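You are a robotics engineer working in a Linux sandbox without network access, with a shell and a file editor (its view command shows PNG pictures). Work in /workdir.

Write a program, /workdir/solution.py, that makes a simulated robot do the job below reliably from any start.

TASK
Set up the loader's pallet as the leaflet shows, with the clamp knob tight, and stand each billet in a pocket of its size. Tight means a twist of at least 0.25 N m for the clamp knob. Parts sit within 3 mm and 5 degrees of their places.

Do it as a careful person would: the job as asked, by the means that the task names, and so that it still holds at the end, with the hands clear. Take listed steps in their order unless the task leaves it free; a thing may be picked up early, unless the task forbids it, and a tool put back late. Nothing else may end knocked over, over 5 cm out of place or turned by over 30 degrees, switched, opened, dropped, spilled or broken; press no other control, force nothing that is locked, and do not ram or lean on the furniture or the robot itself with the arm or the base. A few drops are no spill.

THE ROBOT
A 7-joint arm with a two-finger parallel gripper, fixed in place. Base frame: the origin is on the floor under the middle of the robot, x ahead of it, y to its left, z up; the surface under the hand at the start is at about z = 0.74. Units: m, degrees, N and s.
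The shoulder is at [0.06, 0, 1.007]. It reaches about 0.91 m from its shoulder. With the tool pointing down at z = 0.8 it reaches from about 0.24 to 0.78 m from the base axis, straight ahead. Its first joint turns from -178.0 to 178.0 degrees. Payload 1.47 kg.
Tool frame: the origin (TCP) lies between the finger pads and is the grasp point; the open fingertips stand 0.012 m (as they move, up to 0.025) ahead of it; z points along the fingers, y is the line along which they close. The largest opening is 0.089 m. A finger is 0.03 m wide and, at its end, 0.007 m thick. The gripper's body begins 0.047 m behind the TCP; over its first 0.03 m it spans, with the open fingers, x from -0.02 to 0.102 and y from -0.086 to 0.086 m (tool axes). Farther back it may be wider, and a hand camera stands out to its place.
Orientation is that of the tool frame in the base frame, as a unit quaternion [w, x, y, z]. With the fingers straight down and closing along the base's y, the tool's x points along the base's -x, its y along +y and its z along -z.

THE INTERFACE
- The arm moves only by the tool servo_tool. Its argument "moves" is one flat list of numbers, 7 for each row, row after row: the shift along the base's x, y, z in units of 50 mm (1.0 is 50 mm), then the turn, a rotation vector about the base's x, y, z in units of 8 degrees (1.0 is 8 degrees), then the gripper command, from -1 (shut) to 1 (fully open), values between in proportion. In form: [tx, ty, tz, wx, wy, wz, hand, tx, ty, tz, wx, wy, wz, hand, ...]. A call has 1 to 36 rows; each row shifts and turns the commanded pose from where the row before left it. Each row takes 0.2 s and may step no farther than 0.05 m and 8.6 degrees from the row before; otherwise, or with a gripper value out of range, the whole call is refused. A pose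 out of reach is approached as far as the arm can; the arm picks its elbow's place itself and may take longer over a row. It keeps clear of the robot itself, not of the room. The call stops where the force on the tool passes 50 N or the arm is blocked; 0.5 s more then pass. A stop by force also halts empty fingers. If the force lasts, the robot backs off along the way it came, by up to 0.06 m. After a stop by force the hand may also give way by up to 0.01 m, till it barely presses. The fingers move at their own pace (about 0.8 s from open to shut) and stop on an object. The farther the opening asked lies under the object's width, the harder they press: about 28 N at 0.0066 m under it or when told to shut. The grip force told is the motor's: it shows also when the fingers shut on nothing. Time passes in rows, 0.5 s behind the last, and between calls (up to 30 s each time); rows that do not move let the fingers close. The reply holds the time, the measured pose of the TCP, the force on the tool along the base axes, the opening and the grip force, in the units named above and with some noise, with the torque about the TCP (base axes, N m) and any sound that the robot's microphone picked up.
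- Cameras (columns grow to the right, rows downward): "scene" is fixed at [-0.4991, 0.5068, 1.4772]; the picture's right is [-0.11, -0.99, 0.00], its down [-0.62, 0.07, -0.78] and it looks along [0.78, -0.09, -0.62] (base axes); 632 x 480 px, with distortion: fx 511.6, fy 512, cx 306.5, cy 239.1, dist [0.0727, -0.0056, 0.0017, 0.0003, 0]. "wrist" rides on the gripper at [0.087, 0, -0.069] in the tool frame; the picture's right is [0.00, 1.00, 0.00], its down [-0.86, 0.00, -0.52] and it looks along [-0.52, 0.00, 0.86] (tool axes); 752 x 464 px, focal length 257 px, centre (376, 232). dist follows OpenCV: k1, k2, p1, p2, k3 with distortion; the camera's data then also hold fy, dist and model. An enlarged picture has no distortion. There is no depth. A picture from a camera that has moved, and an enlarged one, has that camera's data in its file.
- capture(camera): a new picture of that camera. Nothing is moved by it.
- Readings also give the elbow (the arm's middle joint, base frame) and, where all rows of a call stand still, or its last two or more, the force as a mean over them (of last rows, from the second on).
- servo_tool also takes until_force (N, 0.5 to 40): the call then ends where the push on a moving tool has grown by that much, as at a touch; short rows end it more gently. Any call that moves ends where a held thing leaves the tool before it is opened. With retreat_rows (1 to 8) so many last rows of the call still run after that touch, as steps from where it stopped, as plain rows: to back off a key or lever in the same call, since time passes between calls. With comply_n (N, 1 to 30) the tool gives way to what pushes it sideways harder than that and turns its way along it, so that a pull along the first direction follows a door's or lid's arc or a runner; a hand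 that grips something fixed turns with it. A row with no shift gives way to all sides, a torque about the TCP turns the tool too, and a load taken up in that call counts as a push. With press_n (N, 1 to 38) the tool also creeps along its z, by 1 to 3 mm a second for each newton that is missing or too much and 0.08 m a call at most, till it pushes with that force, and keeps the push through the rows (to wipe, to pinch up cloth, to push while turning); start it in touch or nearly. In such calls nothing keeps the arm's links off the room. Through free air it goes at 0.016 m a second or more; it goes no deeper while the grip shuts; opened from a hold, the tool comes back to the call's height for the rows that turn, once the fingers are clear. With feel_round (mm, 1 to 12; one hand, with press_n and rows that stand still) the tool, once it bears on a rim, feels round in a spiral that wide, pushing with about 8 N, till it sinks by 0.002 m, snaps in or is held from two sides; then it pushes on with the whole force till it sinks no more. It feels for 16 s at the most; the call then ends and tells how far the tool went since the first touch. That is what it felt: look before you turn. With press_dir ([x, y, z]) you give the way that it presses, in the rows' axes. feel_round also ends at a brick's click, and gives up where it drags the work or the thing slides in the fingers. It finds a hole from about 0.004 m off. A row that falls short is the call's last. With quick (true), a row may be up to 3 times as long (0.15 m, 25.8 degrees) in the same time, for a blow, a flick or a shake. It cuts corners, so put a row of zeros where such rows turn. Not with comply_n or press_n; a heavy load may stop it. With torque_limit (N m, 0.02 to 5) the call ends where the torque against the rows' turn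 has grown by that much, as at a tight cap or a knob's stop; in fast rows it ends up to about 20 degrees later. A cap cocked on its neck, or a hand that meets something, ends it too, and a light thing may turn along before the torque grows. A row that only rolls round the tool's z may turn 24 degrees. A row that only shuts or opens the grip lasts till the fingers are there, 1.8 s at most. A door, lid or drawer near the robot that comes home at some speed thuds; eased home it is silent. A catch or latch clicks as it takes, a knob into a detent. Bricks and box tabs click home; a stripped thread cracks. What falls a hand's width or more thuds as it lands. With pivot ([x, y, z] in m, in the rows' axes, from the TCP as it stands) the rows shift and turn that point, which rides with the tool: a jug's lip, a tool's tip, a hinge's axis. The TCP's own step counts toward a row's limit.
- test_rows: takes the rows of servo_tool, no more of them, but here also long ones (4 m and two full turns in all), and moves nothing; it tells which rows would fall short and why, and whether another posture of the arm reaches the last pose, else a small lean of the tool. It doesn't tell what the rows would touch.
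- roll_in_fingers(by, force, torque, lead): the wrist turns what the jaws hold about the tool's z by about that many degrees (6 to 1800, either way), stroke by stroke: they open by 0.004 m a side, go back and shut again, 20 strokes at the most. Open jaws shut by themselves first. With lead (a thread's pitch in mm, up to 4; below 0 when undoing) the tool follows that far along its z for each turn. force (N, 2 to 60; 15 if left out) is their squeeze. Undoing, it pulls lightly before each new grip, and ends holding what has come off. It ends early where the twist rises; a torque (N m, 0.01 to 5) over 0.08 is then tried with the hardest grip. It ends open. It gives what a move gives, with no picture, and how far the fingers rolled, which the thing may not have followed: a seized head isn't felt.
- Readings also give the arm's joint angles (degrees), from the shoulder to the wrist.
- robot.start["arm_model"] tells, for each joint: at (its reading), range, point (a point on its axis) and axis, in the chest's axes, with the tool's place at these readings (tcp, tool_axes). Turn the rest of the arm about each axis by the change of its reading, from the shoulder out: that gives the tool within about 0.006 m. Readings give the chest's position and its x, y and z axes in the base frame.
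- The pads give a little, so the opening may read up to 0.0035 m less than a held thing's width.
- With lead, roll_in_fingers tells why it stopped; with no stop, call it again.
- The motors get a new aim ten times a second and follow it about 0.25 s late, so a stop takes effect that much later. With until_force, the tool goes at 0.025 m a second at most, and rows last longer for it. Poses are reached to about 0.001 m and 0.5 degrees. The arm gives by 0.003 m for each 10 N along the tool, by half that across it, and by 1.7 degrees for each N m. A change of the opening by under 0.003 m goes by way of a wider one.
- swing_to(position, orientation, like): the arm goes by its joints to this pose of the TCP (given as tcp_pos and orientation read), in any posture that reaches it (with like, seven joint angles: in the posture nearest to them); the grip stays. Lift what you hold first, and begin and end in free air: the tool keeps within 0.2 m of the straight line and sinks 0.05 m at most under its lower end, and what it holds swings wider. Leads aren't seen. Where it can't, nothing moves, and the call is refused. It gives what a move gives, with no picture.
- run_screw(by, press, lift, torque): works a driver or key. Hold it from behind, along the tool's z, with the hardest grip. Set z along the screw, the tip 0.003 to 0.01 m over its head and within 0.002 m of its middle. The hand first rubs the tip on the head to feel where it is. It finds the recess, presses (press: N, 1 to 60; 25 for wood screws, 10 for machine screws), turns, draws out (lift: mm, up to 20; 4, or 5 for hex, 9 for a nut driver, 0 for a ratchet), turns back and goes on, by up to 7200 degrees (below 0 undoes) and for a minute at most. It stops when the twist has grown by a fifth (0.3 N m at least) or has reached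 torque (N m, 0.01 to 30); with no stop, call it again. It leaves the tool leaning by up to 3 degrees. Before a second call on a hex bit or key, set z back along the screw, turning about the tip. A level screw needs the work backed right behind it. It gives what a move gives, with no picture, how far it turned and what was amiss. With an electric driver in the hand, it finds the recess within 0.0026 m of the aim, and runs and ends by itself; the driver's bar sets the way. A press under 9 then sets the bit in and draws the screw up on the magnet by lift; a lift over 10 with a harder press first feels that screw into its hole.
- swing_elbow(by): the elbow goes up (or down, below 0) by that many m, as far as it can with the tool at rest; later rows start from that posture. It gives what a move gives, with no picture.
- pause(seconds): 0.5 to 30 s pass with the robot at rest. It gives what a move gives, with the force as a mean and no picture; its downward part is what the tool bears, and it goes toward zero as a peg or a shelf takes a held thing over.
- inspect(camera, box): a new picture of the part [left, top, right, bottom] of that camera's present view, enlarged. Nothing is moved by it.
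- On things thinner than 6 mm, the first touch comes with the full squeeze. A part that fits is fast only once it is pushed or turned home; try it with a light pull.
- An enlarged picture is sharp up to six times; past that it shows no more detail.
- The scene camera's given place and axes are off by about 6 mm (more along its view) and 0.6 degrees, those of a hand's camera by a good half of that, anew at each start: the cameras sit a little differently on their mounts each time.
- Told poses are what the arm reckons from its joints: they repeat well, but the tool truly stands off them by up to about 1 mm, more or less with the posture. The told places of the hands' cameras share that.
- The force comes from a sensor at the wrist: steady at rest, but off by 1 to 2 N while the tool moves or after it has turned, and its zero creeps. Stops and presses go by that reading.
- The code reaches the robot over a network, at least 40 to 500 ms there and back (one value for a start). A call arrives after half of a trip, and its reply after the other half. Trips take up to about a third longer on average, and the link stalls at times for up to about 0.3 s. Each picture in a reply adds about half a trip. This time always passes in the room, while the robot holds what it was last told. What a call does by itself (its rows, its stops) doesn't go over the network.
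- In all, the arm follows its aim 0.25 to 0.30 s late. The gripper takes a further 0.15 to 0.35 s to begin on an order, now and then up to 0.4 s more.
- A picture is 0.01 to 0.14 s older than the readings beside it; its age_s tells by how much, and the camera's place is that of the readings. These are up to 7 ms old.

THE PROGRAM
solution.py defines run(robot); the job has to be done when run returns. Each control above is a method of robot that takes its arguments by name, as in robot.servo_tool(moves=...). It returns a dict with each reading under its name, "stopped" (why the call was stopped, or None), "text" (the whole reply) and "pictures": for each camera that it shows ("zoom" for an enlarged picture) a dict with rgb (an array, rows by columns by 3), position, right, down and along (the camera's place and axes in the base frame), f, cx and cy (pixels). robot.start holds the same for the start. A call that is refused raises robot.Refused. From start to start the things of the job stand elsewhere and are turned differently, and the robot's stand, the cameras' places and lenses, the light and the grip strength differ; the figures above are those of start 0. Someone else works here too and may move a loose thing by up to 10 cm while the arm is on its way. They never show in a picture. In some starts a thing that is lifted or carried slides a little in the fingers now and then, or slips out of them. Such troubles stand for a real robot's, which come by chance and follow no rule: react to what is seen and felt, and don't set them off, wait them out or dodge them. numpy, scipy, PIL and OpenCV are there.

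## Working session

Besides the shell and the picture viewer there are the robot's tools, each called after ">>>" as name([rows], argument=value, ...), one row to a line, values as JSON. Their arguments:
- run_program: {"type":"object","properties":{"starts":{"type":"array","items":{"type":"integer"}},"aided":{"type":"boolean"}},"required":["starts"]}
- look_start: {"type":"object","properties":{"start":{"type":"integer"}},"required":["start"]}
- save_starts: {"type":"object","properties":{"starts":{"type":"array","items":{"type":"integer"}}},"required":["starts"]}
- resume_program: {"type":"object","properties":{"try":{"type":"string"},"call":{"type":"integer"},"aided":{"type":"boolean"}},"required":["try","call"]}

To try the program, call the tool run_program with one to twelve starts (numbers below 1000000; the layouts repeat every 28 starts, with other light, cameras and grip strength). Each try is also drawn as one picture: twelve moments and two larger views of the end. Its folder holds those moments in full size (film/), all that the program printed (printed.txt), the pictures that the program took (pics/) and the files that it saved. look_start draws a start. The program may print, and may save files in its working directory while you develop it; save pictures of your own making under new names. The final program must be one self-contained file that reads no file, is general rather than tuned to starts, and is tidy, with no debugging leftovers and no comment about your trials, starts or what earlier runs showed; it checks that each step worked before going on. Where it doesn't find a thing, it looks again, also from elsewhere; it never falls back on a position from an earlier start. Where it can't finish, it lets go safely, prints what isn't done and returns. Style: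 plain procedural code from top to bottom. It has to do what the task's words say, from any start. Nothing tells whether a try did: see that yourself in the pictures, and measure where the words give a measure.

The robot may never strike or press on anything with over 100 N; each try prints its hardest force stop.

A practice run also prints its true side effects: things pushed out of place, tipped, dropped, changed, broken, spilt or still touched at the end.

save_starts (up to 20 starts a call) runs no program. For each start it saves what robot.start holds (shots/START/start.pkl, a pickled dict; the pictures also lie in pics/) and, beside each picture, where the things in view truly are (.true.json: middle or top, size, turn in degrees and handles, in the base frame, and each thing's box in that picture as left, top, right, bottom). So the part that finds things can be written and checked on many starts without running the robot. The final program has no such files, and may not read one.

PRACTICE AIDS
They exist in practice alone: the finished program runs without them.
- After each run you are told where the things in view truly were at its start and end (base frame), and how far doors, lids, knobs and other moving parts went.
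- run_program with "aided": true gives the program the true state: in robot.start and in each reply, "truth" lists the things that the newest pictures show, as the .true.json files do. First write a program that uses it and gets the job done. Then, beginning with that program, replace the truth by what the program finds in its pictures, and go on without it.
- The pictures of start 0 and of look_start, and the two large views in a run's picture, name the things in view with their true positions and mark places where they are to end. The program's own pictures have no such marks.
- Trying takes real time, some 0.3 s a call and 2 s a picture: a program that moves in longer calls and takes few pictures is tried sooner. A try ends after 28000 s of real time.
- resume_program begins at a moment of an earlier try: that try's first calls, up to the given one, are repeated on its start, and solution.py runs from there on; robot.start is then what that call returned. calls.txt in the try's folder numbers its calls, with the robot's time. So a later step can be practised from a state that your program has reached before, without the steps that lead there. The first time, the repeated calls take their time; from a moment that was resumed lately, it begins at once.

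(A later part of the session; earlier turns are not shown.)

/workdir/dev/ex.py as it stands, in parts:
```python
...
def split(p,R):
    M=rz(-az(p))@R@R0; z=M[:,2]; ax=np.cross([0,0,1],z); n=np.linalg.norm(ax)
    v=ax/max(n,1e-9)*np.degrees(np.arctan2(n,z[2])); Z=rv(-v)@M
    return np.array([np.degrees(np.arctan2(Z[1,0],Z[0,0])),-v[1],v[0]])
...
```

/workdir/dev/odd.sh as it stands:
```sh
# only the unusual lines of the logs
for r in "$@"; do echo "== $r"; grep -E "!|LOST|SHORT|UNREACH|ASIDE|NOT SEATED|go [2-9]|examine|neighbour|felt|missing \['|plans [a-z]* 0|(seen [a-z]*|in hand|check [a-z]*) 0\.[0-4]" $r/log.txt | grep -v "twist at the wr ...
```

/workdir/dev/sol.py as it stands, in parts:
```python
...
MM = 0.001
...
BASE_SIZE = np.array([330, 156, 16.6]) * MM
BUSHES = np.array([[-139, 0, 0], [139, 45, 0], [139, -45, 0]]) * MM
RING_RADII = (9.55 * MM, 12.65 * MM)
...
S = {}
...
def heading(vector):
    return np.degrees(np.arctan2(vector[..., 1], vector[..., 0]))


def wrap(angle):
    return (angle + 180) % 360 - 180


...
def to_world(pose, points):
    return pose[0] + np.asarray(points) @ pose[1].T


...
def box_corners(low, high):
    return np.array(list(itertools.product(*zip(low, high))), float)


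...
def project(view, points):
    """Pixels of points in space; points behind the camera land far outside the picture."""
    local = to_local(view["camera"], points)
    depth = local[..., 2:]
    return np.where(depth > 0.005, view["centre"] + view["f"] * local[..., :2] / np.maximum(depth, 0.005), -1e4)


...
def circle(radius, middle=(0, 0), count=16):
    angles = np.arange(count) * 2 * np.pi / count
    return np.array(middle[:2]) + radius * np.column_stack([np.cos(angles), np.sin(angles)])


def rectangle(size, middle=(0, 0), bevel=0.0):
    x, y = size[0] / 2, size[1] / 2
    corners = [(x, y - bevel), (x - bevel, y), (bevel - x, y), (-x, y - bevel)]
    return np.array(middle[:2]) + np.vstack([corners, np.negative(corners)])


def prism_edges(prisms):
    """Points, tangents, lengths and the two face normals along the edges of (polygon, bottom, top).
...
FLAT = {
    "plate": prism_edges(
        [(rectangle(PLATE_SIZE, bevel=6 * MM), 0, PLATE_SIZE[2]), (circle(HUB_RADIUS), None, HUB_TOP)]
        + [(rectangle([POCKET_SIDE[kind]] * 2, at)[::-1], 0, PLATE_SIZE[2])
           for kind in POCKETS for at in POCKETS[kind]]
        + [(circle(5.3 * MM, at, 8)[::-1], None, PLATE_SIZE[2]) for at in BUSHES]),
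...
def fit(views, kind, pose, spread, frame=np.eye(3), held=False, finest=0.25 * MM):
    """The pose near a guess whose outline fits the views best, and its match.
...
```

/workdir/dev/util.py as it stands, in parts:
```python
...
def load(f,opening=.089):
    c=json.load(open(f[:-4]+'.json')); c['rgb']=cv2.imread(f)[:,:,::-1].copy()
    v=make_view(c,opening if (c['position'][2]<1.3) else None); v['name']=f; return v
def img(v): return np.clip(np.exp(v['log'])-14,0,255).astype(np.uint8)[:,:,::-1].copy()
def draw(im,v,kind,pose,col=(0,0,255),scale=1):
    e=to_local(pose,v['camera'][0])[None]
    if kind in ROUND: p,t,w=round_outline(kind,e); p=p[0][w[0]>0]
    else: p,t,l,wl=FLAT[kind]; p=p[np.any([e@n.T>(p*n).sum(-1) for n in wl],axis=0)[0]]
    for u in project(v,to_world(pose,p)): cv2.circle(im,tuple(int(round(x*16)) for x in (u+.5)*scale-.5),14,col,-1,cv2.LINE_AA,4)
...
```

>>> run_program(starts=[9,18,10,13])

```text
start 9: the program ran to its end; ended at 856 s after 388 calls; force stops 0; side effects: none; picture: runs/018_start9/film.png
truly, at the start (base frame, m): support post middle [0.472, 0.262, 0.758], turned 143.0 degrees; support post middle [0.235, 0.428, 0.758], turned 76.0 degrees; support post middle [0.301, 0.469, 0.749], turned -45.0 degrees; grid plate middle [0.191, 0.702, 0.752], turned -120.0 degrees; steel billet middle [0.466, 0.192, 0.762], turned -36.0 degrees; steel billet middle [0.546, 0.1, 0.762], turned 164.0 degrees; steel billet middle [0.78, 0.206, 0.762], turned 38.0 degrees; steel billet middle [0.589, 0.2, 0.762], turned -72.0 degrees; brass billet middle [0.625, 0.489, 0.762], turned 136.0 degrees; brass billet middle [0.366, 0.275, 0.762], turned 118.0 degrees; brass billet middle [0.636, 0.36, 0.762],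 turned 105.0 degrees; brass billet middle [0.728, 0.167, 0.762], turned 153.0 degrees; clamp knob middle [0.545, 0.284, 0.751], turned 119.0 degrees
truly, at the end (base frame, m): support post middle [0.551, 0.425, 0.765], turned 158.0 degrees; support post middle [0.322, 0.589, 0.765], turned 92.0 degrees; support post middle [0.487, 0.361, 0.765], turned -72.0 degrees; grid plate middle [0.421, 0.491, 0.786], turned -45.0 degrees; steel billet middle [0.41, 0.549, 0.778], turned -6.0 degrees; steel billet middle [0.372, 0.587, 0.778], turned -106.0 degrees; steel billet middle [0.517, 0.443, 0.778], turned 8.0 degrees; steel billet middle [0.478, 0.481, 0.778], turned -57.0 degrees; brass billet middle [0.323, 0.538, 0.778], turned 156.0 degrees; brass billet middle [0.362, 0.499, 0.778], turned 148.0 degrees; brass billet middle [0.429, 0.432, 0.778], turned 135.0 degrees; brass billet middle [0.468, 0.393, 0.778], turned -177.0 degrees; clamp knob middle [0.421, 0.491, 0.81], turned 104.0 degrees; pallet base middle [0.421, 0.491, 0.777], turned -45.0 degrees; leaflet middle [0.626, 0.695, 0.873], turned -45.0 degrees
The pallet is set up.

start 18: the program ran to its end; ended at 835 s after 411 calls; force stops 0; side effects: none; picture: runs/018_start18/film.png
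truly, at the start (base frame, m): support post middle [0.277, 0.384, 0.749], turned 133.0 degrees; support post middle [0.407, 0.141, 0.758], turned 137.0 degrees; support post middle [0.544, 0.19, 0.758], turned -8.0 degrees; grid plate middle [0.165, 0.644, 0.752], turned -84.0 degrees; steel billet middle [0.428, 0.225, 0.762], turned -32.0 degrees; steel billet middle [0.491, 0.138, 0.762], turned 64.0 degrees; steel billet middle [0.687, 0.266, 0.762], turned 147.0 degrees; steel billet middle [0.778, 0.244, 0.762], turned -136.0 degrees; brass billet middle [0.853, 0.206, 0.762], turned -173.0 degrees; brass billet middle [0.601, 0.103, 0.762], turned -163.0 degrees; brass billet middle [0.729, 0.053, 0.762], turned 160.0 degrees; brass billet middle [0.669, 0.327, 0.762], turned 135.0 degrees; clamp knob middle [0.577, 0.023, 0.751], turned 70.0 degrees; pallet base middle [0.456, 0.385, 0.777], turned -45.0 degrees
truly, at the end (base frame, m): support post middle [0.523, 0.255, 0.765], turned -131.0 degrees; support post middle [0.358, 0.484, 0.765], turned -178.0 degrees; support post middle [0.586, 0.319, 0.765], turned -8.0 degrees; grid plate middle [0.456, 0.386, 0.786], turned -45.0 degrees; steel billet middle [0.446, 0.443, 0.778], turned -2.0 degrees; steel billet middle [0.407, 0.482, 0.778], turned 154.0 degrees; steel billet middle [0.514, 0.376, 0.778], turned 147.0 degrees; steel billet middle [0.552, 0.336, 0.778], turned 164.0 degrees; brass billet middle [0.505, 0.287, 0.778], turned -159.0 degrees; brass billet middle [0.465, 0.327, 0.778], turned -118.0 degrees; brass billet middle [0.358, 0.433, 0.778], turned -140.0 degrees; brass billet middle [0.398, 0.394, 0.778], turned 149.0 degrees; clamp knob middle [0.456, 0.385, 0.81], turned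 74.0 degrees; pallet base middle [0.456, 0.385, 0.777], turned -45.0 degrees; leaflet middle [0.631, 0.616, 0.873], turned -56.0 degrees
The pallet is set up.

start 10: the program ran to its end; ended at 1103 s after 606 calls; force stops 0; side effects: none; picture: runs/018_start10/film.png
truly, at the start (base frame, m): support post middle [0.219, 0.422, 0.749], turned 22.0 degrees; support post middle [0.364, 0.271, 0.758], turned 2.0 degrees; support post middle [0.465, 0.543, 0.758], turned 23.0 degrees; grid plate middle [0.184, 0.705, 0.752], turned -112.0 degrees; steel billet middle [0.776, 0.302, 0.762], turned 137.0 degrees; steel billet middle [0.666, 0.275, 0.762], turned -44.0 degrees; steel billet middle [0.612, 0.327, 0.762], turned -42.0 degrees; steel billet middle [0.537, 0.081, 0.762], turned -123.0 degrees; brass billet middle [0.604, 0.098, 0.762], turned -78.0 degrees; brass billet middle [0.515, 0.175, 0.762], turned 104.0 degrees; brass billet middle [0.768, 0.186, 0.762], turned -171.0 degrees; brass billet middle [0.662, 0.046, 0.762], turned -48.0 degrees; clamp knob middle [0.62, 0.171, 0.751], turned -64.0 degrees; pallet base middle [0.421, 0.421, 0.777], turned -45.0 degrees
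truly, at the end (base frame, m): support post middle [0.486, 0.289, 0.765], turned 72.0 degrees; support post middle [0.55, 0.353, 0.765], turned -13.0 degrees; support post middle [0.323, 0.519, 0.765], turned 23.0 degrees; grid plate middle [0.42, 0.42, 0.786], turned -45.0 degrees; steel billet middle [0.516, 0.37, 0.778], turned -175.0 degrees; steel billet middle [0.479, 0.41, 0.778], turned -44.0 degrees; steel billet middle [0.411, 0.479, 0.778], turned -12.0 degrees; steel billet middle [0.371, 0.518, 0.778], turned -33.0 degrees; brass billet middle [0.362, 0.43, 0.778], turned -18.0 degrees; brass billet middle [0.468, 0.323, 0.778], turned 55.0 degrees; brass billet middle [0.323, 0.469, 0.778], turned -130.0 degrees; brass billet middle [0.43, 0.362, 0.778], turned -11.0 degrees; clamp knob middle [0.42, 0.42, 0.81], turned -70.0 degrees; pallet base middle [0.42, 0.42, 0.777], turned -45.0 degrees; leaflet middle [0.649, 0.635, 0.873], turned -33.0 degrees
The pallet is set up.

start 13: the program ran to its end; ended at 851 s after 448 calls; force stops 0; side effects: none; picture: runs/018_start13/film.png
truly, at the start (base frame, m): support post middle [0.137, 0.495, 0.758], turned -171.0 degrees; support post middle [0.119, 0.571, 0.749], turned 42.0 degrees; support post middle [0.318, 0.429, 0.758], turned -23.0 degrees; grid plate middle [0.08, 0.795, 0.752], turned -167.0 degrees; steel billet middle [0.573, 0.464, 0.762], turned 155.0 degrees; steel billet middle [0.501, 0.306, 0.762], turned 11.0 degrees; steel billet middle [0.216, 0.405, 0.762], turned -32.0 degrees; steel billet middle [0.562, 0.373, 0.762], turned -94.0 degrees; brass billet middle [0.493, 0.401, 0.762], turned 172.0 degrees; brass billet middle [0.698, 0.297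, 0.762], turned -147.0 degrees; brass billet middle [0.298, 0.353, 0.762], turned 17.0 degrees; brass billet middle [0.433, 0.257, 0.762], turned -146.0 degrees; clamp knob middle [0.422, 0.33, 0.751], turned 108.0 degrees; pallet base middle [0.35, 0.562, 0.777], turned -45.0 degrees
truly, at the end (base frame, m): support post middle [0.416, 0.432, 0.765], turned 39.0 degrees; support post middle [0.252, 0.661, 0.765], turned -7.0 degrees; grid plate middle [0.35, 0.563, 0.786], turned -45.0 degrees; steel billet middle [0.408, 0.552, 0.778], turned 140.0 degrees; steel billet middle [0.447, 0.513, 0.778], turned 86.0 degrees; steel billet middle [0.34, 0.619, 0.778], turned -32.0 degrees; steel billet middle [0.301, 0.659, 0.778], turned -19.0 degrees; brass billet middle [0.359, 0.503, 0.778], turned -173.0 degrees; brass billet middle [0.398, 0.464, 0.778], turned -116.0 degrees; brass billet middle [0.291, 0.571, 0.778], turned 32.0 degrees; brass billet middle [0.252, 0.609, 0.778], turned -95.0 degrees; clamp knob middle [0.35, 0.562, 0.81], turned 80.0 degrees; pallet base middle [0.35, 0.562, 0.777], turned -45.0 degrees; leaflet middle [0.607, 0.687, 0.873], turned -46.0 degrees
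The pallet is set up.
```

```bash
cd /workdir; N=40 sh dev/odd.sh runs/018_start*
```

```text
== runs/018_start10
[27 56] examine [-116. -132.   14.] [('post', 0.62, np.float64(0.0)), ('post', 0.26, np.float64(0.0)), ('post', 0.16, np.float64(0.0)), ('post', 0.13, np.float64(1.0))] []
[73 120] ASIDE post [-210. -150.   18.] [0. 0. 1.]
[84 139]   ! servo_tool ['stopped in row 5: the held thing left the tool; the commanded pose is now the measured one']
[85 139]   MOVE SHORT [0.4 0.2 0.3] [ 0.03 -0.14  0.08] [-138.38  -43.47  -38.21] 0.59 [102.0, 50.7, -27.5, 73.8, -11.2, 107.9, 143.1] stopped in row 5: the held thing left the tool; the commanded pos
[85 139] LOST post 0.00 [0.21 0.44 0.87]
[100 160] examine [-124. -268.   14.] [('post', 0.16, np.float64(0.0)), ('post', 0.15, np.float64(0.0)), ('post', 0.15, np.float64(1.0)), ('post', 0.11, np.float64(1.0))] ['post']
[104 167] examine [-548. -188.   14.] [] ['post']
[108 177] examine [ -32. -320.   14.] [('post', 0.1, np.float64(1.0))] ['post']
[108 177] parts plate0.77 brass0.82 brass0.78 steel0.77 steel0.77 brass0.76 steel0.76 steel0.75 brass0.74 knob0.70 missing ['post']
[131 213] examine [220. 232.  14.] [('post', 0.2, np.float64(0.0)), ('post', 0.16, np.float64(0.0)), ('post', 0.12, np.float64(1.0)), ('post', 0.1, np.float64(1.0))] ['post']
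[135 222] examine [-376.   48.   19.] [('post', 0.2, np.float64(0.0)), ('post', 0.15, np.float64(0.0)), ('post', 0.14, np.float64(0.0)), ('post', 0.11, np.float64(0.0))] ['post']
[139 230] examine [-168. -128.   14.] [('post', 0.56, np.float64(0.0)), ('post', 0.21, np.float64(0.0)), ('post', 0.16, np.float64(1.0)), ('post', 0.14, np.float64(1.0))] []
[139 230] STEP 2 post go 2 [79.4, 11.4, -6.8, 122.5, 1.6, 46.1, -39.7]
[139 230] ASIDE post [-210. -150.   18.] [0. 0. 1.]
[162 269] STEP 2 post go 3 [77.8, 38.6, -1.5, 77.9, 1.2, 96.5, 0.9]
[183 305]   felt [-2.   -2.46 -0.59]
[327 681]   ! servo_tool ['stopped in row 5: the held thing left the tool; the commanded pose is now the measured one']
[328 681]   MOVE SHORT [0.1 0.  1.5] [0. 0. 0.] [ 7.26 23.78  2.71] 0.61 [22.6, 49.5, -0.8, 64.3, 5.3, 42.6, -10.9] stopped in row 5: the held thing left the tool; the commanded pose is now the measur
[328 681] LOST steel 0.00 [0.77 0.3  0.9 ]
[342 699] examine [308. 108.  14.] [('steel', 0.74, np.float64(0.0)), ('steel', 0.31, np.float64(0.0)), ('steel', 0.21, np.float64(1.0)), ('steel', 0.17, np.float64(0.0))] []
[342 699] STEP 8 steel go 2 [21.0, 49.4, 5.0, 64.5, -4.8, 58.3, -36.8]
[342 699] ASIDE steel [300.   30.   22.5] [0. 0. 1.]
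[365 735] STEP 8 steel go 3 [43.1, 47.9, -16.4, 67.7, -18.9, 75.6, -67.6]
[387 784]   felt [-1.13 -1.56 -0.44]
[390 788]   MOVE SHORT [ 0.2  0.1 -3.8] [0. 0. 0.] [-53.07   0.82   0.31] 0.52 [58.9, 29.0, -23.9, 96.7, 14.0, 56.5, 44.1] None
[402 803]   ! servo_tool ['stopped in row 5: the held thing left the tool; the commanded pose is now the measured one']
[403 803]   MOVE SHORT [ 0.  -0.2  0.1] [0. 0. 0.] [-5.84 -0.11  0.03] 0.43 [47.4, 9.3, -27.3, 119.8, 5.4, 52.1, 1.9] stopped in row 5: the held thing left the tool; the commanded pose is now the meas
[403 803] LOST brass 0.00 [0.51 0.17 0.89]
[417 822] examine [ 176. -288.   14.] [('brass', 0.17, np.float64(0.0)), ('brass', 0.14, np.float64(0.0)), ('brass', 0.13, np.float64(1.0)), ('brass', 0.09, np.float64(0.0))] ['brass']
[422 830] examine [ 124. -304.   14.] [('brass', 0.13, np.float64(0.0)), ('brass', 0.12, np.float64(0.0))] ['brass']
[426 838] examine [44.  -8.  53.6] [('brass', 0.26, np.float64(0.0)), ('brass', 0.21, np.float64(0.0)), ('brass', 0.38, np.float64(0.6)), ('brass', 0.12, np.float64(1.0)), ('brass', 0.09, np.float64(1
[426 838] parts brass0.78 brass0.76 brass0.74 missing ['brass']
[448 875] examine [ 252. -132.   14.] [('brass', 0.8, np.float64(0.0)), ('brass', 0.27, np.float64(0.0)), ('brass', 0.19, np.float64(0.0)), ('brass', 0.19, np.float64(1.0))] []
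[448 875] STEP 9 brass go 2 [28.6, 10.8, -8.8, 123.5, 1.8, 45.9, -39.7]
[478 920]   seen brass 0.04 [-0.01  0.55  0.  ]
[479 922] STEP 10 brass go 2 [19.6, 31.1, -19.4, 88.6, 11.1, 62.4, -2.2]
[482 924]   seen brass 0.08 [-0.04 46.27  0.  ]
[489 931] STEP 10 brass go 3 [24.4, 13.8, -18.1, 110.2, 7.8, 30.5, -5.5]
[536 1002] ASIDE brass [ 270.  -150.    22.5] [0. 0. 1.]
[558 1036] STEP 12 brass go 2 [33.7, 38.2, -25.3, 82.6, 12.1, 96.4, -8.6]
== runs/018_start13
[27 55] examine [  36. -152.   14.] [('post', 0.16, np.float64(0.0)), ('post', 0.16, np.float64(0.0)), ('post', 0.13, np.float64(0.0)), ('post', 0.13, np.float64(1.0))] ['post']
[31 62] examine [-168. -152.   14.] [('post', 0.57, np.float64(0.0)), ('post', 0.21, np.float64(0.0)), ('post', 0.16, np.float64(1.0)), ('post', 0.14, np.float64(1.0))] []
[43 78] LOST post 0.00 [0.14 0.49 0.88]
[57 95] examine [  48. -340.   14.] [] ['post']
[61 102] examine [-136. -200.   14.] [('post', 0.58, np.float64(0.0)), ('post', 0.15, np.float64(0.0)), ('post', 0.14, np.float64(1.0)), ('post', 0.13, np.float64(1.0))] []
[61 102] STEP 0 post go 2 [74.6, 19.3, 11.5, 111.5, -5.0, 49.5, -35.4]
[85 136] ASIDE post [-270. -150.   18.] [0. 0. 1.]
[108 170] STEP 1 post go 2 [39.0, 42.7, 44.4, 102.5, 46.6, 39.7, -114.5]
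[130 207]   felt [-0.85 -1.97  0.39]
[134 211] ASIDE post [-210. -150.   18.] [0. 0. 1.]
[157 246] STEP 2 post go 2 [104.1, 45.5, -6.1, 70.1, -28.1, 81.9, -57.5]
[179 278]   felt [-0.79 -1.27 -0.57]
== runs/018_start18
[27 58] examine [-124. -132.   14.] [('post', 0.56, np.float64(0.0)), ('post', 0.2, np.float64(0.0)), ('post', 0.16, np.float64(1.0)), ('post', 0.15, np.float64(0.0))] []
[75 129] plans post 0
[75 129] ASIDE post [-210. -150.   18.] [0. 0. 1.]
[75 129] ASIDE post [-210. -150.    9.] [-1.  0.  0.]
[98 169] STEP 2 post go 2 [53.7, 15.1, 23.0, 113.9, -9.3, 67.2, -98.4]
[98 169] ASIDE post [-210. -150.   18.] [0. 0. 1.]
[121 208] STEP 2 post go 3 [55.9, 31.3, 16.3, 90.3, -1.9, 89.5, 12.4]
[389 805]   felt [-0.19 -0.99 -0.43]
== runs/018_start9
[27 62] examine [ -52. -100.   14.] [('post', 0.54, np.float64(0.0)), ('post', 0.63, np.float64(0.0)), ('post', 0.18, np.float64(0.0)), ('post', 0.14, np.float64(0.0))] []
[74 141] ASIDE post [300.  -0.  18.] [0. 0. 1.]
[97 183] STEP 2 post go 2 [-12.6, 43.6, 37.2, 84.9, 8.4, 57.6, 86.6]
```

View /workdir/runs/018_start13/film.png

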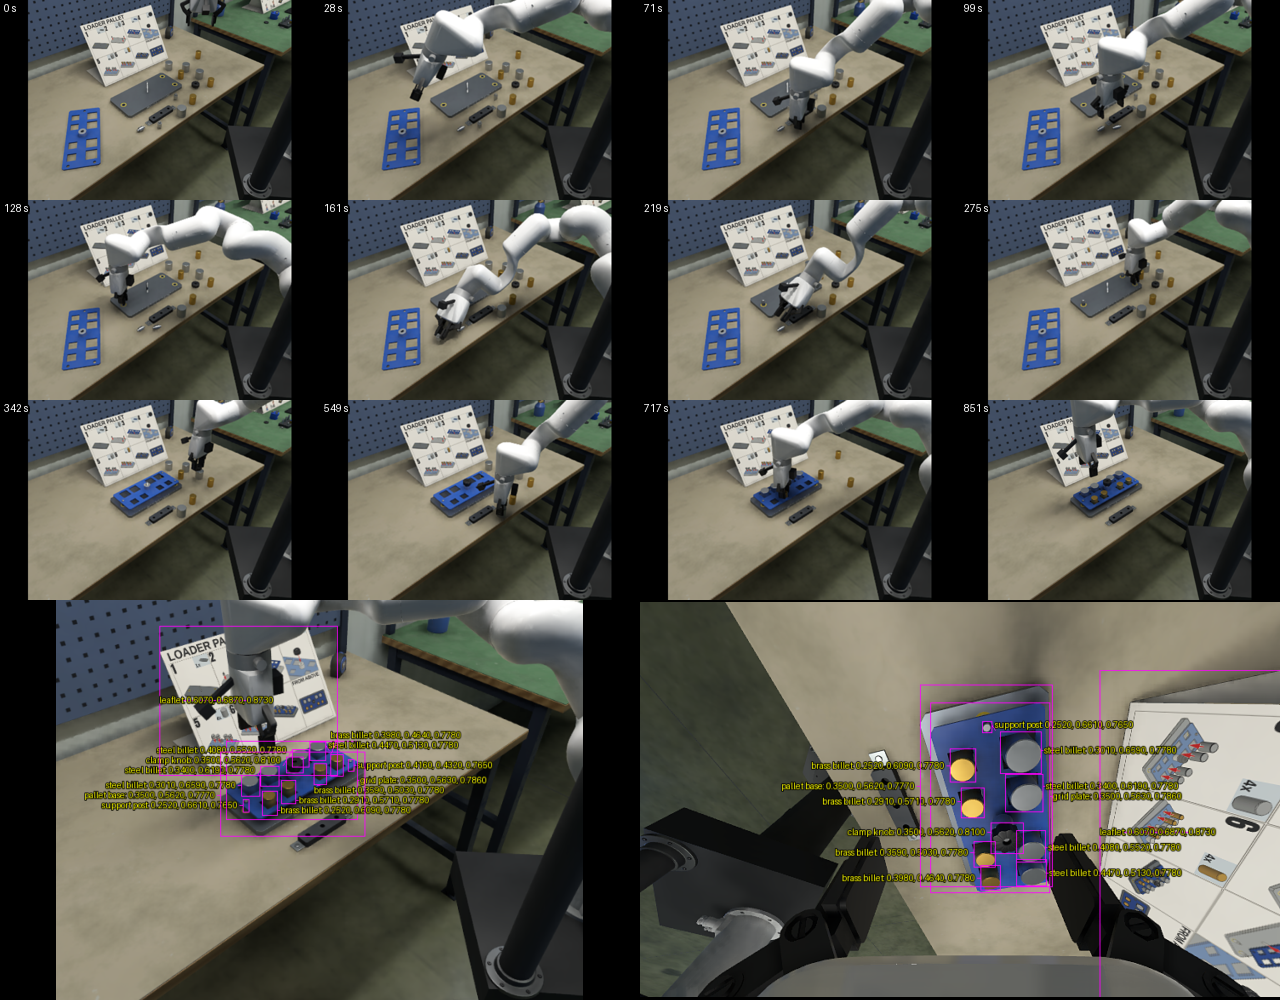

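```bash
cd /workdir && sed -n 1,70p runs/018_start13/log.txt | cut -c1-220; echo; grep -n -B12 -A4 "felt" runs/018_start10/log.txt | cut -c1-200
```

```text
[23 39] calibrated [-2.48  3.15 -3.5 ] [ 0.04 -0.37  0.24] [350.69 562.57 757.51] -45.02
[23 39] plate 0 0.78 [-354.57  -26.53    0.  ] 0.00
[27 55] examine [  36. -152.   14.] [('post', 0.16, np.float64(0.0)), ('post', 0.16, np.float64(0.0)), ('post', 0.13, np.float64(0.0)), ('post', 0.13, np.float64(1.0))] ['post']
[31 62] examine [-168. -152.   14.] [('post', 0.57, np.float64(0.0)), ('post', 0.21, np.float64(0.0)), ('post', 0.16, np.float64(1.0)), ('post', 0.14, np.float64(1.0))] []
[31 62] parts plate0.78 brass0.84 brass0.81 steel0.79 brass0.77 brass0.76 steel0.76 steel0.75 steel0.73 post0.68 knob0.66 post0.62 post0.57 missing []
[31 62] STEP 0 post go 1 [73.5, 29.9, 13.4, 95.9, -8.0, 55.0, -33.9]
[31 62] plans post 8 2.75 [-6.11 -0.    0.  ] 14.00 [ 0.  0. 19.]
[35 66]   seen post 0.84 [0.07 0.28 0.  ]
[38 71]   seen post 0.77 [-0.16 -0.15  0.  ]
[41 75]   shut 18.00 25.60 [ 0.3 -0.4 -0.2]
[43 78] LOST post 0.00 [0.14 0.49 0.88]
[57 95] examine [  48. -340.   14.] [] ['post']
[61 102] examine [-136. -200.   14.] [('post', 0.58, np.float64(0.0)), ('post', 0.15, np.float64(0.0)), ('post', 0.14, np.float64(1.0)), ('post', 0.13, np.float64(1.0))] []
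[61 102] parts plate0.78 brass0.84 brass0.81 steel0.79 brass0.77 brass0.76 steel0.76 steel0.75 steel0.73 post0.68 knob0.66 post0.57 post0.58 missing []
[61 102] STEP 0 post go 2 [74.6, 19.3, 11.5, 111.5, -5.0, 49.5, -35.4]
[61 102] plans post 8 2.72 [ 1.1 -0.   0. ] 14.00 [ 0.  0. 19.]
[65 106]   seen post 0.84 [-0.03  0.15  0.  ]
[68 112]   seen post 0.81 [0.06 0.07 0.  ]
[71 116]   shut 17.60 25.40 [0.2 0.1 0.2]
[77 125]   in hand 0.69 [-0.4   0.32  0.4 ] [-0.    0.99 -0.  ]
[80 128]   hanging [-0.1 -0.1 -0.5] [ 0.68 -0.55 12.83] short 0.00
[81 132]   lowered [ 0.28  0.05 -0.17] [-0.8  0.6  0.4] [0.04 0.06 0.  ]
[85 136]   check post 0.81 [0.47 0.6  0.22] 1.11
[85 136] STEP 1 post go 1 [73.0, 53.9, 1.6, 53.1, -1.7, 74.1, -0.5]
[85 136] plans post 6 8.94 [ 30.25 -27.64 -16.12] 14.00 [ 2.35  0.   24.47]
[85 136] ASIDE post [-270. -150.   18.] [0. 0. 1.]
[89 142]   seen post 0.72 [-0.23  0.36  0.  ]
[92 146]   seen post 0.72 [-0.29 -0.16  0.  ]
[95 150]   shut 17.60 25.70 [0.4 0.  0.2]
[101 161]   in hand 0.90 [0.49 1.12 0.26] [ 0.   -0.13 -0.  ]
[104 164]   hanging [-0.1  0.4 -0.4] [-0.1  -0.07  3.95] short 0.00
[105 166]   lowered [ 0.    0.73 -0.45] [ 0.6 -0.3  0.4] [0.01 0.08 0.04]
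[108 170] STEP 1 post go 2 [39.0, 42.7, 44.4, 102.5, 46.6, 39.7, -114.5]
[108 170] plans post 8 2.10 [-0.55 -0.    0.  ] 14.00 [ 0.  0. 19.]
[110 172]   elbow [53.2, 36.7, 26.0, 100.9, 60.7, 48.0, -121.2]
[113 175]   seen post 0.77 [-0.26  0.89  0.  ]
[116 180]   seen post 0.83 [-0.14 -0.33  0.  ]
[119 184]   shut 18.00 25.90 [-0.2  0.   0.2]
[125 194]   in hand 0.78 [-0.32  0.27  1.05] [ 0.    0.62 -0.  ]
[128 198]   hanging [-0.1  0.5 -0.5] [ 0.75  0.13 13.09] short 0.00
[129 200]   lowered [0.35 0.13 6.59] [ 0.  -0.7 -0.8] [0.1  0.02 0.  ]
[129 207]   ! servo_tool ['stopped in row 6: it sank and bears again, or is held from two sides; the commanded pose is now the measured one']
[130 207]   felt [-0.85 -1.97  0.39]
[134 211]   check post 0.87 [-0.02 -0.3   0.24] 1.43
[134 211] STEP 2 post go 1 [64.9, 42.5, -22.4, 76.1, 16.9, 64.0, -4.7]
[134 211] plans post 6 7.00 [49.22 33.97 39.37] 14.00 [-7.23 -0.   23.42]
[134 211] ASIDE post [-210. -150.   18.] [0. 0. 1.]
[138 217]   seen post 0.74 [ 0.08 -0.38  0.  ]
[141 222]   seen post 0.69 [-0.01  0.07  0.  ]
[144 226]   shut 17.60 26.20 [ 0.1 -0.2  0.5]
[150 237]   in hand 0.59 [-2.33  0.62  0.9 ] [ 0.  -1.9  0. ]
[153 240]   hanging [ 0.   0.  -0.1] [ 1.02 -0.13  3.88] short 0.00
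[154 242]   lowered [0.92 0.87 0.78] [-0.5 -0.6  0.5] [ 0.05 -0.03  0.04]
[157 246] STEP 2 post go 2 [104.1, 45.5, -6.1, 70.1, -28.1, 81.9, -57.5]
[157 246] plans post 8 2.11 [ 3.42 -0.    0.  ] 14.00 [ 0.  0. 19.]
[159 247]   elbow [104.1, 45.5, -6.1, 70.1, -28.1, 81.9, -57.5]
[162 250]   seen post 0.78 [1.75 0.24 0.  ]
[165 256]   seen post 0.80 [-0.25 -0.02  0.  ]
[168 259]   shut 18.00 26.10 [-0.1  0.1  0.3]
[174 270]   in hand 0.76 [-1.14  0.21  0.61] [ 0.    0.88 -0.  ]
[177 273]   hanging [-0.3 -0.8 -0.6] [ 0.31  0.13 12.83] short 0.00
[178 275]   lowered [0.31 0.23 7.73] [-0.1 -0.4  0.4] [-0.04  0.05  0.  ]
[178 278]   ! servo_tool ['stopped in row 6: it sank and bears again, or is held from two sides; the commanded pose is now the measured one']
[179 278]   felt [-0.79 -1.27 -0.57]
[183 282]   check post 0.90 [ 0.2  -0.28  0.37] 0.55
[183 282] STEP 3 plate go 1 [70.3, 25.6, -22.7, 102.9, 11.8, 54.4, -2.4]
[183 282] plans plate 110 7.64 [-30.29  20.72 -12.11] 14.00 [-7.88  0.   35.69]
[186 291]   seen plate 0.89 [-0.61  0.46  0.  ]
[189 296]   seen plate 0.89 [ 0.36 -0.3   0.  ]
[192 300]   shut 30.10 25.90 [-0.6  0.9  0.3]

48-[155 259]   in hand 0.62 [-0.98 -0.33 -0.04] [-0.    0.55 -0.  ]
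49-[158 263]   hanging [ 0.  -0.2 -0.2] [-0.05  0.08  3.93] short 0.00
50-[159 265]   lowered [0.05 0.48 0.23] [ 0.2 -0.1  0.6] [-0.02  0.02 -0.01]
51-[162 269] STEP 2 post go 3 [77.8, 38.6, -1.5, 77.9, 1.2, 96.5, 0.9]
52-[162 269] plans post 8 2.10 [-2.12 -0.    0.  ] 14.00 [ 0.  0. 19.]
53-[166 271]   seen post 0.89 [-0.14 -0.76  0.  ]
54-[169 276]   seen post 0.84 [-0.13 -0.08  0.  ]
55-[172 280]   shut 18.00 27.70 [-0.3  0.   0.3]
56-[178 290]   in hand 0.70 [-0.71  0.17  0.29] [-0.    0.34 -0.  ]
57-[181 294]   hanging [ 0.3  0.4 -0.2] [ 0.4   0.14 13.01] short 0.00
58-[182 296]   lowered [0.2  0.04 6.11] [-0.2 -0.2 -0.5] [ 0.02 -0.02  0.  ]
59-[182 305]   ! servo_tool ['stopped in row 6: it sank and bears again, or is held from two sides; the commanded pose is now the measured one']
60:[183 305]   felt [-2.   -2.46 -0.59]
61-[187 308]   check post 0.86 [-0.88 -1.42  0.36] 1.55
62-[187 308] STEP 3 plate go 1 [52.6, 15.5, -19.6, 117.1, 7.8, 47.2, -1.7]
63-[187 308] plans plate 64 4.27 [-42.41   8.86  -8.09] 14.00 [-2.08 -0.   34.51]
64-[190 313]   seen plate 0.89 [-0.05 -0.27  0.  ]
--
133-[358 725]   in hand 0.80 [-1.1  -0.05 -0.04] [0.   0.05 0.  ]
134-[361 728]   hanging [-0.2  0.2 -4.3] [0.16 0.04 4.03] short 0.00
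135-[362 730]   lowered [0.26 0.04 0.23] [ 0.   0.4 -2. ] [-0.05 -0.05  0.03]
136-[365 735] STEP 8 steel go 3 [43.1, 47.9, -16.4, 67.7, -18.9, 75.6, -67.6]
137-[365 735] plans steel 8 2.30 [-6.13 -0.    0.  ] 14.00 [ 0.    0.   27.89]
138-[367 737]   elbow [43.1, 47.9, -16.4, 67.7, -18.9, 75.6, -67.5]
139-[370 741]   seen steel 0.92 [ 0.24 -1.11  0.  ]
140-[373 746]   seen steel 0.90 [-0.25 -0.03  0.  ]
141-[376 751]   shut 39.90 27.90 [ 0.1 -0.2  0.1]
142-[382 759]   in hand 0.82 [-0.06 -0.03  0.15] [ 0.    0.06 -0.  ]
143-[385 762]   hanging [-0.2 -0.1 -4.4] [ 0.87  0.74 27.16] short 0.00
144-[386 765]   lowered [-0.03  0.34 20.16] [ 0.2  0.2 -4.5] [-0.04  0.02 -0.01]
145:[387 784]   felt [-1.13 -1.56 -0.44]
146-[390 788]   MOVE SHORT [ 0.2  0.1 -3.8] [0. 0. 0.] [-53.07   0.82   0.31] 0.52 [58.9, 29.0, -23.9, 96.7, 14.0, 56.5, 44.1] None
147-[391 788]   check steel 0.76 [-1.52 -1.74 -1.07] 0.16
148-[391 788] STEP 9 brass go 1 [58.9, 29.0, -23.9, 96.7, 14.0, 56.5, 44.1]
149-[391 788] plans brass 8 2.13 [-5.97 -0.    0.  ] 14.00 [ 0.    0.   28.67]
```

```bash
cd /workdir && grep -E "calibrated|check|lowered|felt|knob " runs/018_start10/log.txt | cut -c1-140; ls runs/018_start10; ls runs/018_start10/film | head -30
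```

```text
[23 40] calibrated [-2.37 -1.81 -3.09] [ 0.1  -0.3  -0.22] [420.38 420.39 757.31] -45.02
[46 85]   lowered [-0.37  0.2  -0.59] [ 0.  -0.4  0.8] [ 0.02  0.01 -0.01]
[50 89]   check post 0.85 [ 0.35  0.53 -0.08] 1.57
[69 117]   lowered [-0.05  0.35 -0.99] [0.4 0.  1. ] [-0.02  0.03  0.01]
[73 120]   check post 0.90 [ 0.26  0.41 -0.41] 0.67
[159 265]   lowered [0.05 0.48 0.23] [ 0.2 -0.1  0.6] [-0.02  0.02 -0.01]
[182 296]   lowered [0.2  0.04 6.11] [-0.2 -0.2 -0.5] [ 0.02 -0.02  0.  ]
[183 305]   felt [-2.   -2.46 -0.59]
[187 308]   check post 0.86 [-0.88 -1.42  0.36] 1.55
[211 342]   lowered [-0.5  -0.03 -0.06] [-0.4 -0.4 -2.8] [ 0.01 -0.01 -0.09]
[215 346]   check plate 0.87 [-0.35  0.12 -0.46] 0.10
[215 346] STEP 4 knob go 1 [42.9, 18.3, 3.5, 113.1, 11.7, 43.2, -65.3]
[215 346] plans knob 8 2.43 [-1.95 -0.    0.  ] 14.00 [ 0.    0.   21.03]
[219 350]   seen knob 0.89 [0.62 0.34 0.  ]
[222 355]   seen knob 0.86 [0.02 0.1  0.  ]
[235 374]   lowered [0.18 0.33 9.55] [0.2 0.1 0.2] [-0.05  0.04 -0.01]
[237 442]   knob 0.87 [-0.9  -0.49  4.41]
[239 505]   knob 0.85 [-1.01 -0.47  0.43]
[241 541]   knob 0.86 [-0.51 -1.05 -0.59]
[246 558]   check knob 0.95 [-0.38 -1.04 -0.36] 0.23
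[266 589]   lowered [ 0.06  0.37 -0.99] [ 0.5  0.2 -2.1] [0.04 0.03 0.  ]
[270 593]   check steel 0.80 [ 0.45  0.49 -1.01] 0.31
[290 624]   lowered [ 0.73 -0.45 -0.61] [-0.4  0.1 -1.7] [ 0.02 -0.03 -0.01]
[294 628]   check steel 0.79 [ 0.62 -0.81 -0.87] 0.17
[312 659]   lowered [ 0.59  0.57 -0.8 ] [ 0.   0.  -2.4] [ 0.03 -0.03  0.01]
[316 663]   check steel 0.66 [ 0.11  0.9  -0.6 ] 0.13
[362 730]   lowered [0.26 0.04 0.23] [ 0.   0.4 -2. ] [-0.05 -0.05  0.03]
[386 765]   lowered [-0.03  0.34 20.16] [ 0.2  0.2 -4.5] [-0.04  0.02 -0.01]
[387 784]   felt [-1.13 -1.56 -0.44]
[391 788]   check steel 0.76 [-1.52 -1.74 -1.07] 0.16
[468 907]   lowered [ 0.39  0.15 -0.87] [ 0.2  0.2 -2.2] [-0.05  0.04  0.  ]
[472 911]   check brass 0.74 [ 0.2   0.08 -1.  ] 0.92
[509 962]   lowered [ 0.26 -0.02 -0.38] [-0.2  0.  -2.3] [-0.04 -0.01  0.  ]
[513 966]   check brass 0.77 [ 0.17  0.09 -0.57] 0.67
[532 998]   lowered [ 0.42  0.59 -0.29] [-0.2 -0.4 -2.3] [0.03 0.   0.01]
[536 1002]   check brass 0.77 [ 0.14  0.48 -1.07] 0.87
[555 1032]   lowered [-0.62 -0.05  0.34] [ 0.1  0.1 -2. ] [-0.01 -0.06  0.01]
[577 1066]   lowered [-0.38  0.37 -0.18] [-0.2 -0.3 -2.2] [ 0.04 -0.04  0.  ]
[581 1069]   check brass 0.74 [-0.22  0.75 -0.19] 0.54
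[584 1074]   check plate 0.56 [-0.46 -0.35 -0.44] 0.31
[584 1074]   check brass 0.69 [-2.84  1.05 -4.95] 3.94
[586 1077]   check brass 0.74 [ 1.48 -1.12 -2.69] 2.49
[588 1081]   check brass 0.68 [-0.68  0.32 -1.66] 1.62
[588 1081]   check steel 0.66 [ 0.39  1.04 -2.87] 1.39
[590 1084]   check steel 0.77 [ 0.99 -0.24 -1.65] 1.02
[590 1084]   check brass 0.68 [-3.08 -0.49 -8.26] 3.51
[592 1086]   check brass 0.70 [ 0.94 -2.66 -3.58] 3.49
[594 1090]   check brass 0.70 [-0.59  0.42 -1.1 ] 0.71
[594 1090]   check steel 0.68 [ 1.15 -1.07 -2.94] 0.72
[596 1094]   check steel 0.75 [ 0.99 -0.94 -1.11] 0.48
[596 1094]   check steel 0.64 [-0.34  0.98 -1.3 ] 0.78
[596 1094]   check knob 0.87 [-0.64 -1.91 -1.09] 5.42
[598 1096]   check knob 0.95 [-0.41 -0.48 -0.16] 0.21
[598 1096]   check steel 0.59 [-0.48 -2.4  -2.56] 0.89
[600 1098]   check steel 0.79 [-1.11 -1.39 -0.36] 0.34
[600 1098]   check brass 0.64 [ 0.25 -3.99 -6.38] 4.81
[602 1099]   check brass 0.74 [-0.13  0.67 -0.5 ] 0.50
[602 1099]   check brass 0.64 [ 0.08 -3.13 -9.7 ] 0.62
[604 1101]   check brass 0.73 [ 0.75  0.03 -1.  ] 0.35
calls.txt
film
film.png
log.txt
pics
printed.txt
solution.py
state139.pkl
state162.pkl
state187.pkl
state215.pkl
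state246.pkl
state27.pkl
state270.pkl
state294.pkl
state316.pkl
state342.pkl
state365.pkl
state391.pkl
state448.pkl
state472.pkl
state479.pkl
state489.pkl
state50.pkl
state513.pkl
state536.pkl
state558.pkl
state73.pkl
00_0s.png
01_28s.png
02_78s.png
03_103s.png
04_151s.png
05_195s.png
06_286s.png
07_362s.png
08_634s.png
09_783s.png
10_1022s.png
11_1103s.png
```

```bash
cd /workdir && cat dev/util.py; ls runs/018_start10/pics | head -40; cat runs/018_start10/pics/$(ls runs/018_start10/pics | grep json | sed -n 4p); sed -n 1,30p runs/018_start10/calls.txt | cut -c1-150
```

```text
import sol,pickle,json,glob,time,numpy as np,cv2
from sol import *
np.set_printoptions(precision=2,suppress=True,linewidth=200)
def load(f,opening=.089):
    c=json.load(open(f[:-4]+'.json')); c['rgb']=cv2.imread(f)[:,:,::-1].copy()
    v=make_view(c,opening if (c['position'][2]<1.3) else None); v['name']=f; return v
def img(v): return np.clip(np.exp(v['log'])-14,0,255).astype(np.uint8)[:,:,::-1].copy()
def draw(im,v,kind,pose,col=(0,0,255),scale=1):
    e=to_local(pose,v['camera'][0])[None]
    if kind in ROUND: p,t,w=round_outline(kind,e); p=p[0][w[0]>0]
    else: p,t,l,wl=FLAT[kind]; p=p[np.any([e@n.T>(p*n).sum(-1) for n in wl],axis=0)[0]]
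    for u in project(v,to_world(pose,p)): cv2.circle(im,tuple(int(round(x*16)) for x in (u+.5)*scale-.5),14,col,-1,cv2.LINE_AA,4)
def tiles(ims,cols,out='view/a.jpg'):
    h=max(i.shape[0] for i in ims); w=max(i.shape[1] for i in ims); M=np.zeros(((len(ims)+cols-1)//cols*h,cols*w,3),np.uint8)
    for k,i in enumerate(ims): M[k//cols*h:k//cols*h+i.shape[0],k%cols*w:k%cols*w+i.shape[1]]=i
    cv2.imwrite(out,M,[1,92])
KIND={'support post':'post','steel billet':'steel','brass billet':'brass','clamp knob':'knob','grid plate':'plate'}
000_scene.json
000_scene.png
000_wrist.json
000_wrist.png
004_wrist.json
004_wrist.png
006_wrist.json
006_wrist.png
009_wrist.json
009_wrist.png
012_wrist.json
012_wrist.png
014_wrist.json
014_wrist.png
017_wrist.json
017_wrist.png
019_wrist.json
019_wrist.png
021_wrist.json
021_wrist.png
024_wrist.json
024_wrist.png
026_wrist.json
026_wrist.png
028_wrist.json
028_wrist.png
031_zoom.json
031_zoom.png
033_zoom.json
033_zoom.png
037_zoom.json
037_zoom.png
041_zoom.json
041_zoom.png
052_zoom.json
052_zoom.png
061_zoom.json
061_zoom.png
065_zoom.json
065_zoom.png
{"position": [0.3375, 0.5399, 1.0047], "right": [0.8283, 0.5603, -0.0005], "down": [0.479, -0.7076, 0.5193], "along": [0.2906, -0.4305, -0.8545], "f": 257.1, "cx": 376.0, "cy": 232.0, "age_s": 0.019}1 4.0 s swing_to
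2 5.6 s servo_tool
3 5.7 s capture
4 9.3 s servo_tool
5 9.3 s capture
6 12.4 s servo_tool
7 12.4 s capture
8 19.1 s servo_tool
9 19.2 s capture
10 22.2 s servo_tool
11 22.3 s capture
12 28.2 s servo_tool
13 28.2 s capture
14 30.5 s servo_tool
15 30.5 s capture
16 33.0 s servo_tool
17 33.1 s capture
18 35.3 s servo_tool
19 35.4 s capture
20 37.4 s servo_tool
21 37.5 s capture
22 39.8 s servo_tool
23 39.8 s capture
24 52.2 s servo_tool
25 52.3 s inspect
26 55.6 s servo_tool
27 55.6 s inspect
28 57.2 s test_rows
29 59.8 s servo_tool
30 59.8 s inspect
```

```bash
cd /workdir/dev && cat > t8.py <<'E'
from util import *
import sys,os
os.chdir('/workdir')
FLAT['base']=prism_edges([(rectangle(BASE_SIZE,bevel=9*MM),None,0)]+[(circle(r,at,32),None,0) for r in RING_RADII for at in BUSHES])
FLAT['rings']=prism_edges([(circle(r,at,32),None,0) for r in RING_RADII for at in BUSHES])
for run in ['runs/018_start10','runs/018_start9','runs/018_start13','runs/018_start18']:
    st=sorted(glob.glob(run+'/state*.pkl'),key=lambda s:int(s.split('state')[1][:-4]))[0]
    S.update(pickle.load(open(st,'rb')))
    fs=sorted(glob.glob(run+'/pics/*wrist.png'))[1:7]
    for f in fs:
        v=load(f)
        out=[]
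        for k in ('base','rings'):
            p,m=fit([v],k,S['base'],(1.2,1.2,0,0,0,.4))
            out+=[k,round(m,2),(p[0]-S['base'][0])[:2]*1000,round(wrap(heading(p[1][:,0])-heading(S['base'][1][:,0])),2)]
        print(f[-22:],*out)
v=load(fs[1]); im=cv2.resize(img(v),None,fx=3,fy=3,interpolation=cv2.INTER_CUBIC); draw(im,v,'base',S['base'],scale=3)
u=project(v,to_world(S['base'],box_corners(-BASE_SIZE/2,BASE_SIZE/2)))*3
x0,y0=np.maximum(u.min(0)-30,0).astype(int); x1,y1=(u.max(0)+30).astype(int)
cv2.imwrite('view/a.jpg',im[y0:y1,x0:x1])
E
python t8.py
```

```text
t10/pics/004_wrist.png base 0.78 [0.18 0.05] -0.08 rings 0.81 [-0.09 -0.23] -0.01
t10/pics/006_wrist.png base 0.75 [0.65 0.17] -0.04 rings 0.76 [0.24 0.13] -0.17
t10/pics/009_wrist.png base 0.86 [-0.3  -0.31] -0.09 rings 0.84 [-0.2  -0.03] -0.0
t10/pics/012_wrist.png base 0.78 [-0.14  0.58] -0.07 rings 0.84 [-0.14  0.  ] 0.04
t10/pics/014_wrist.png base 0.89 [-0.35 -0.28] 0.2 rings 0.87 [0.09 0.09] 0.05
t10/pics/017_wrist.png base 0.7 [-0.24  0.65] -0.13 rings 0.25 [-3.94 -6.48] 3.43
rt9/pics/004_wrist.png base 0.8 [-0.15  0.18] 0.01 rings 0.76 [-0.38 -0.09] 0.02
rt9/pics/006_wrist.png base 0.74 [0.26 0.21] -0.08 rings 0.7 [-0.03  0.21] -0.14
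rt9/pics/009_wrist.png base 0.82 [-0.06 -0.19] -0.03 rings 0.79 [-0.04  0.33] 0.04
rt9/pics/012_wrist.png base 0.8 [0.17 0.18] -0.05 rings 0.82 [ 0.16 -0.18] 0.06
rt9/pics/014_wrist.png base 0.88 [-0.34 -0.28] 0.09 rings 0.81 [-0.07 -0.11] 0.01
rt9/pics/017_wrist.png base 0.81 [-1.19  0.59] -0.16 rings 0.58 [-0.05  0.86] -0.37
t13/pics/004_wrist.png base 0.76 [ 0.09 -0.16] 0.02 rings 0.78 [-0.14 -0.26] -0.07
t13/pics/006_wrist.png base 0.78 [0.02 0.39] -0.07 rings 0.71 [-0.11  0.23] -0.07
t13/pics/009_wrist.png base 0.86 [-0.28 -0.32] 0.03 rings 0.82 [-0.25  0.03] 0.03
t13/pics/012_wrist.png base 0.85 [-0.01  0.58] -0.04 rings 0.82 [-0.07  0.21] -0.0
t13/pics/014_wrist.png base 0.88 [-0.24  0.02] 0.04 rings 0.83 [-0.18 -0.17] 0.07
t13/pics/017_wrist.png base 0.88 [-0.73 -0.41] -0.13 rings 0.66 [0.07 0.39] 0.22
t18/pics/004_wrist.png base 0.81 [-0.37  0.24] -0.01 rings 0.71 [-0.23  0.23] 0.06
t18/pics/006_wrist.png base 0.78 [0.05 0.01] 0.02 rings 0.68 [ 0.05 -0.  ] -0.03
t18/pics/009_wrist.png base 0.82 [-0.48 -0.54] -0.15 rings 0.71 [-0.31 -0.04] -0.08
t18/pics/012_wrist.png base 0.77 [0.03 0.  ] 0.0 rings 0.81 [ 0.2  -0.13] 0.02
t18/pics/014_wrist.png base 0.85 [-0.46 -0.13] 0.14 rings 0.79 [-0.28 -0.18] 0.17
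t18/pics/017_wrist.png base 0.66 [-0.69  1.65] -0.08 rings 0.3 [-2.48  0.33] 1.36
```

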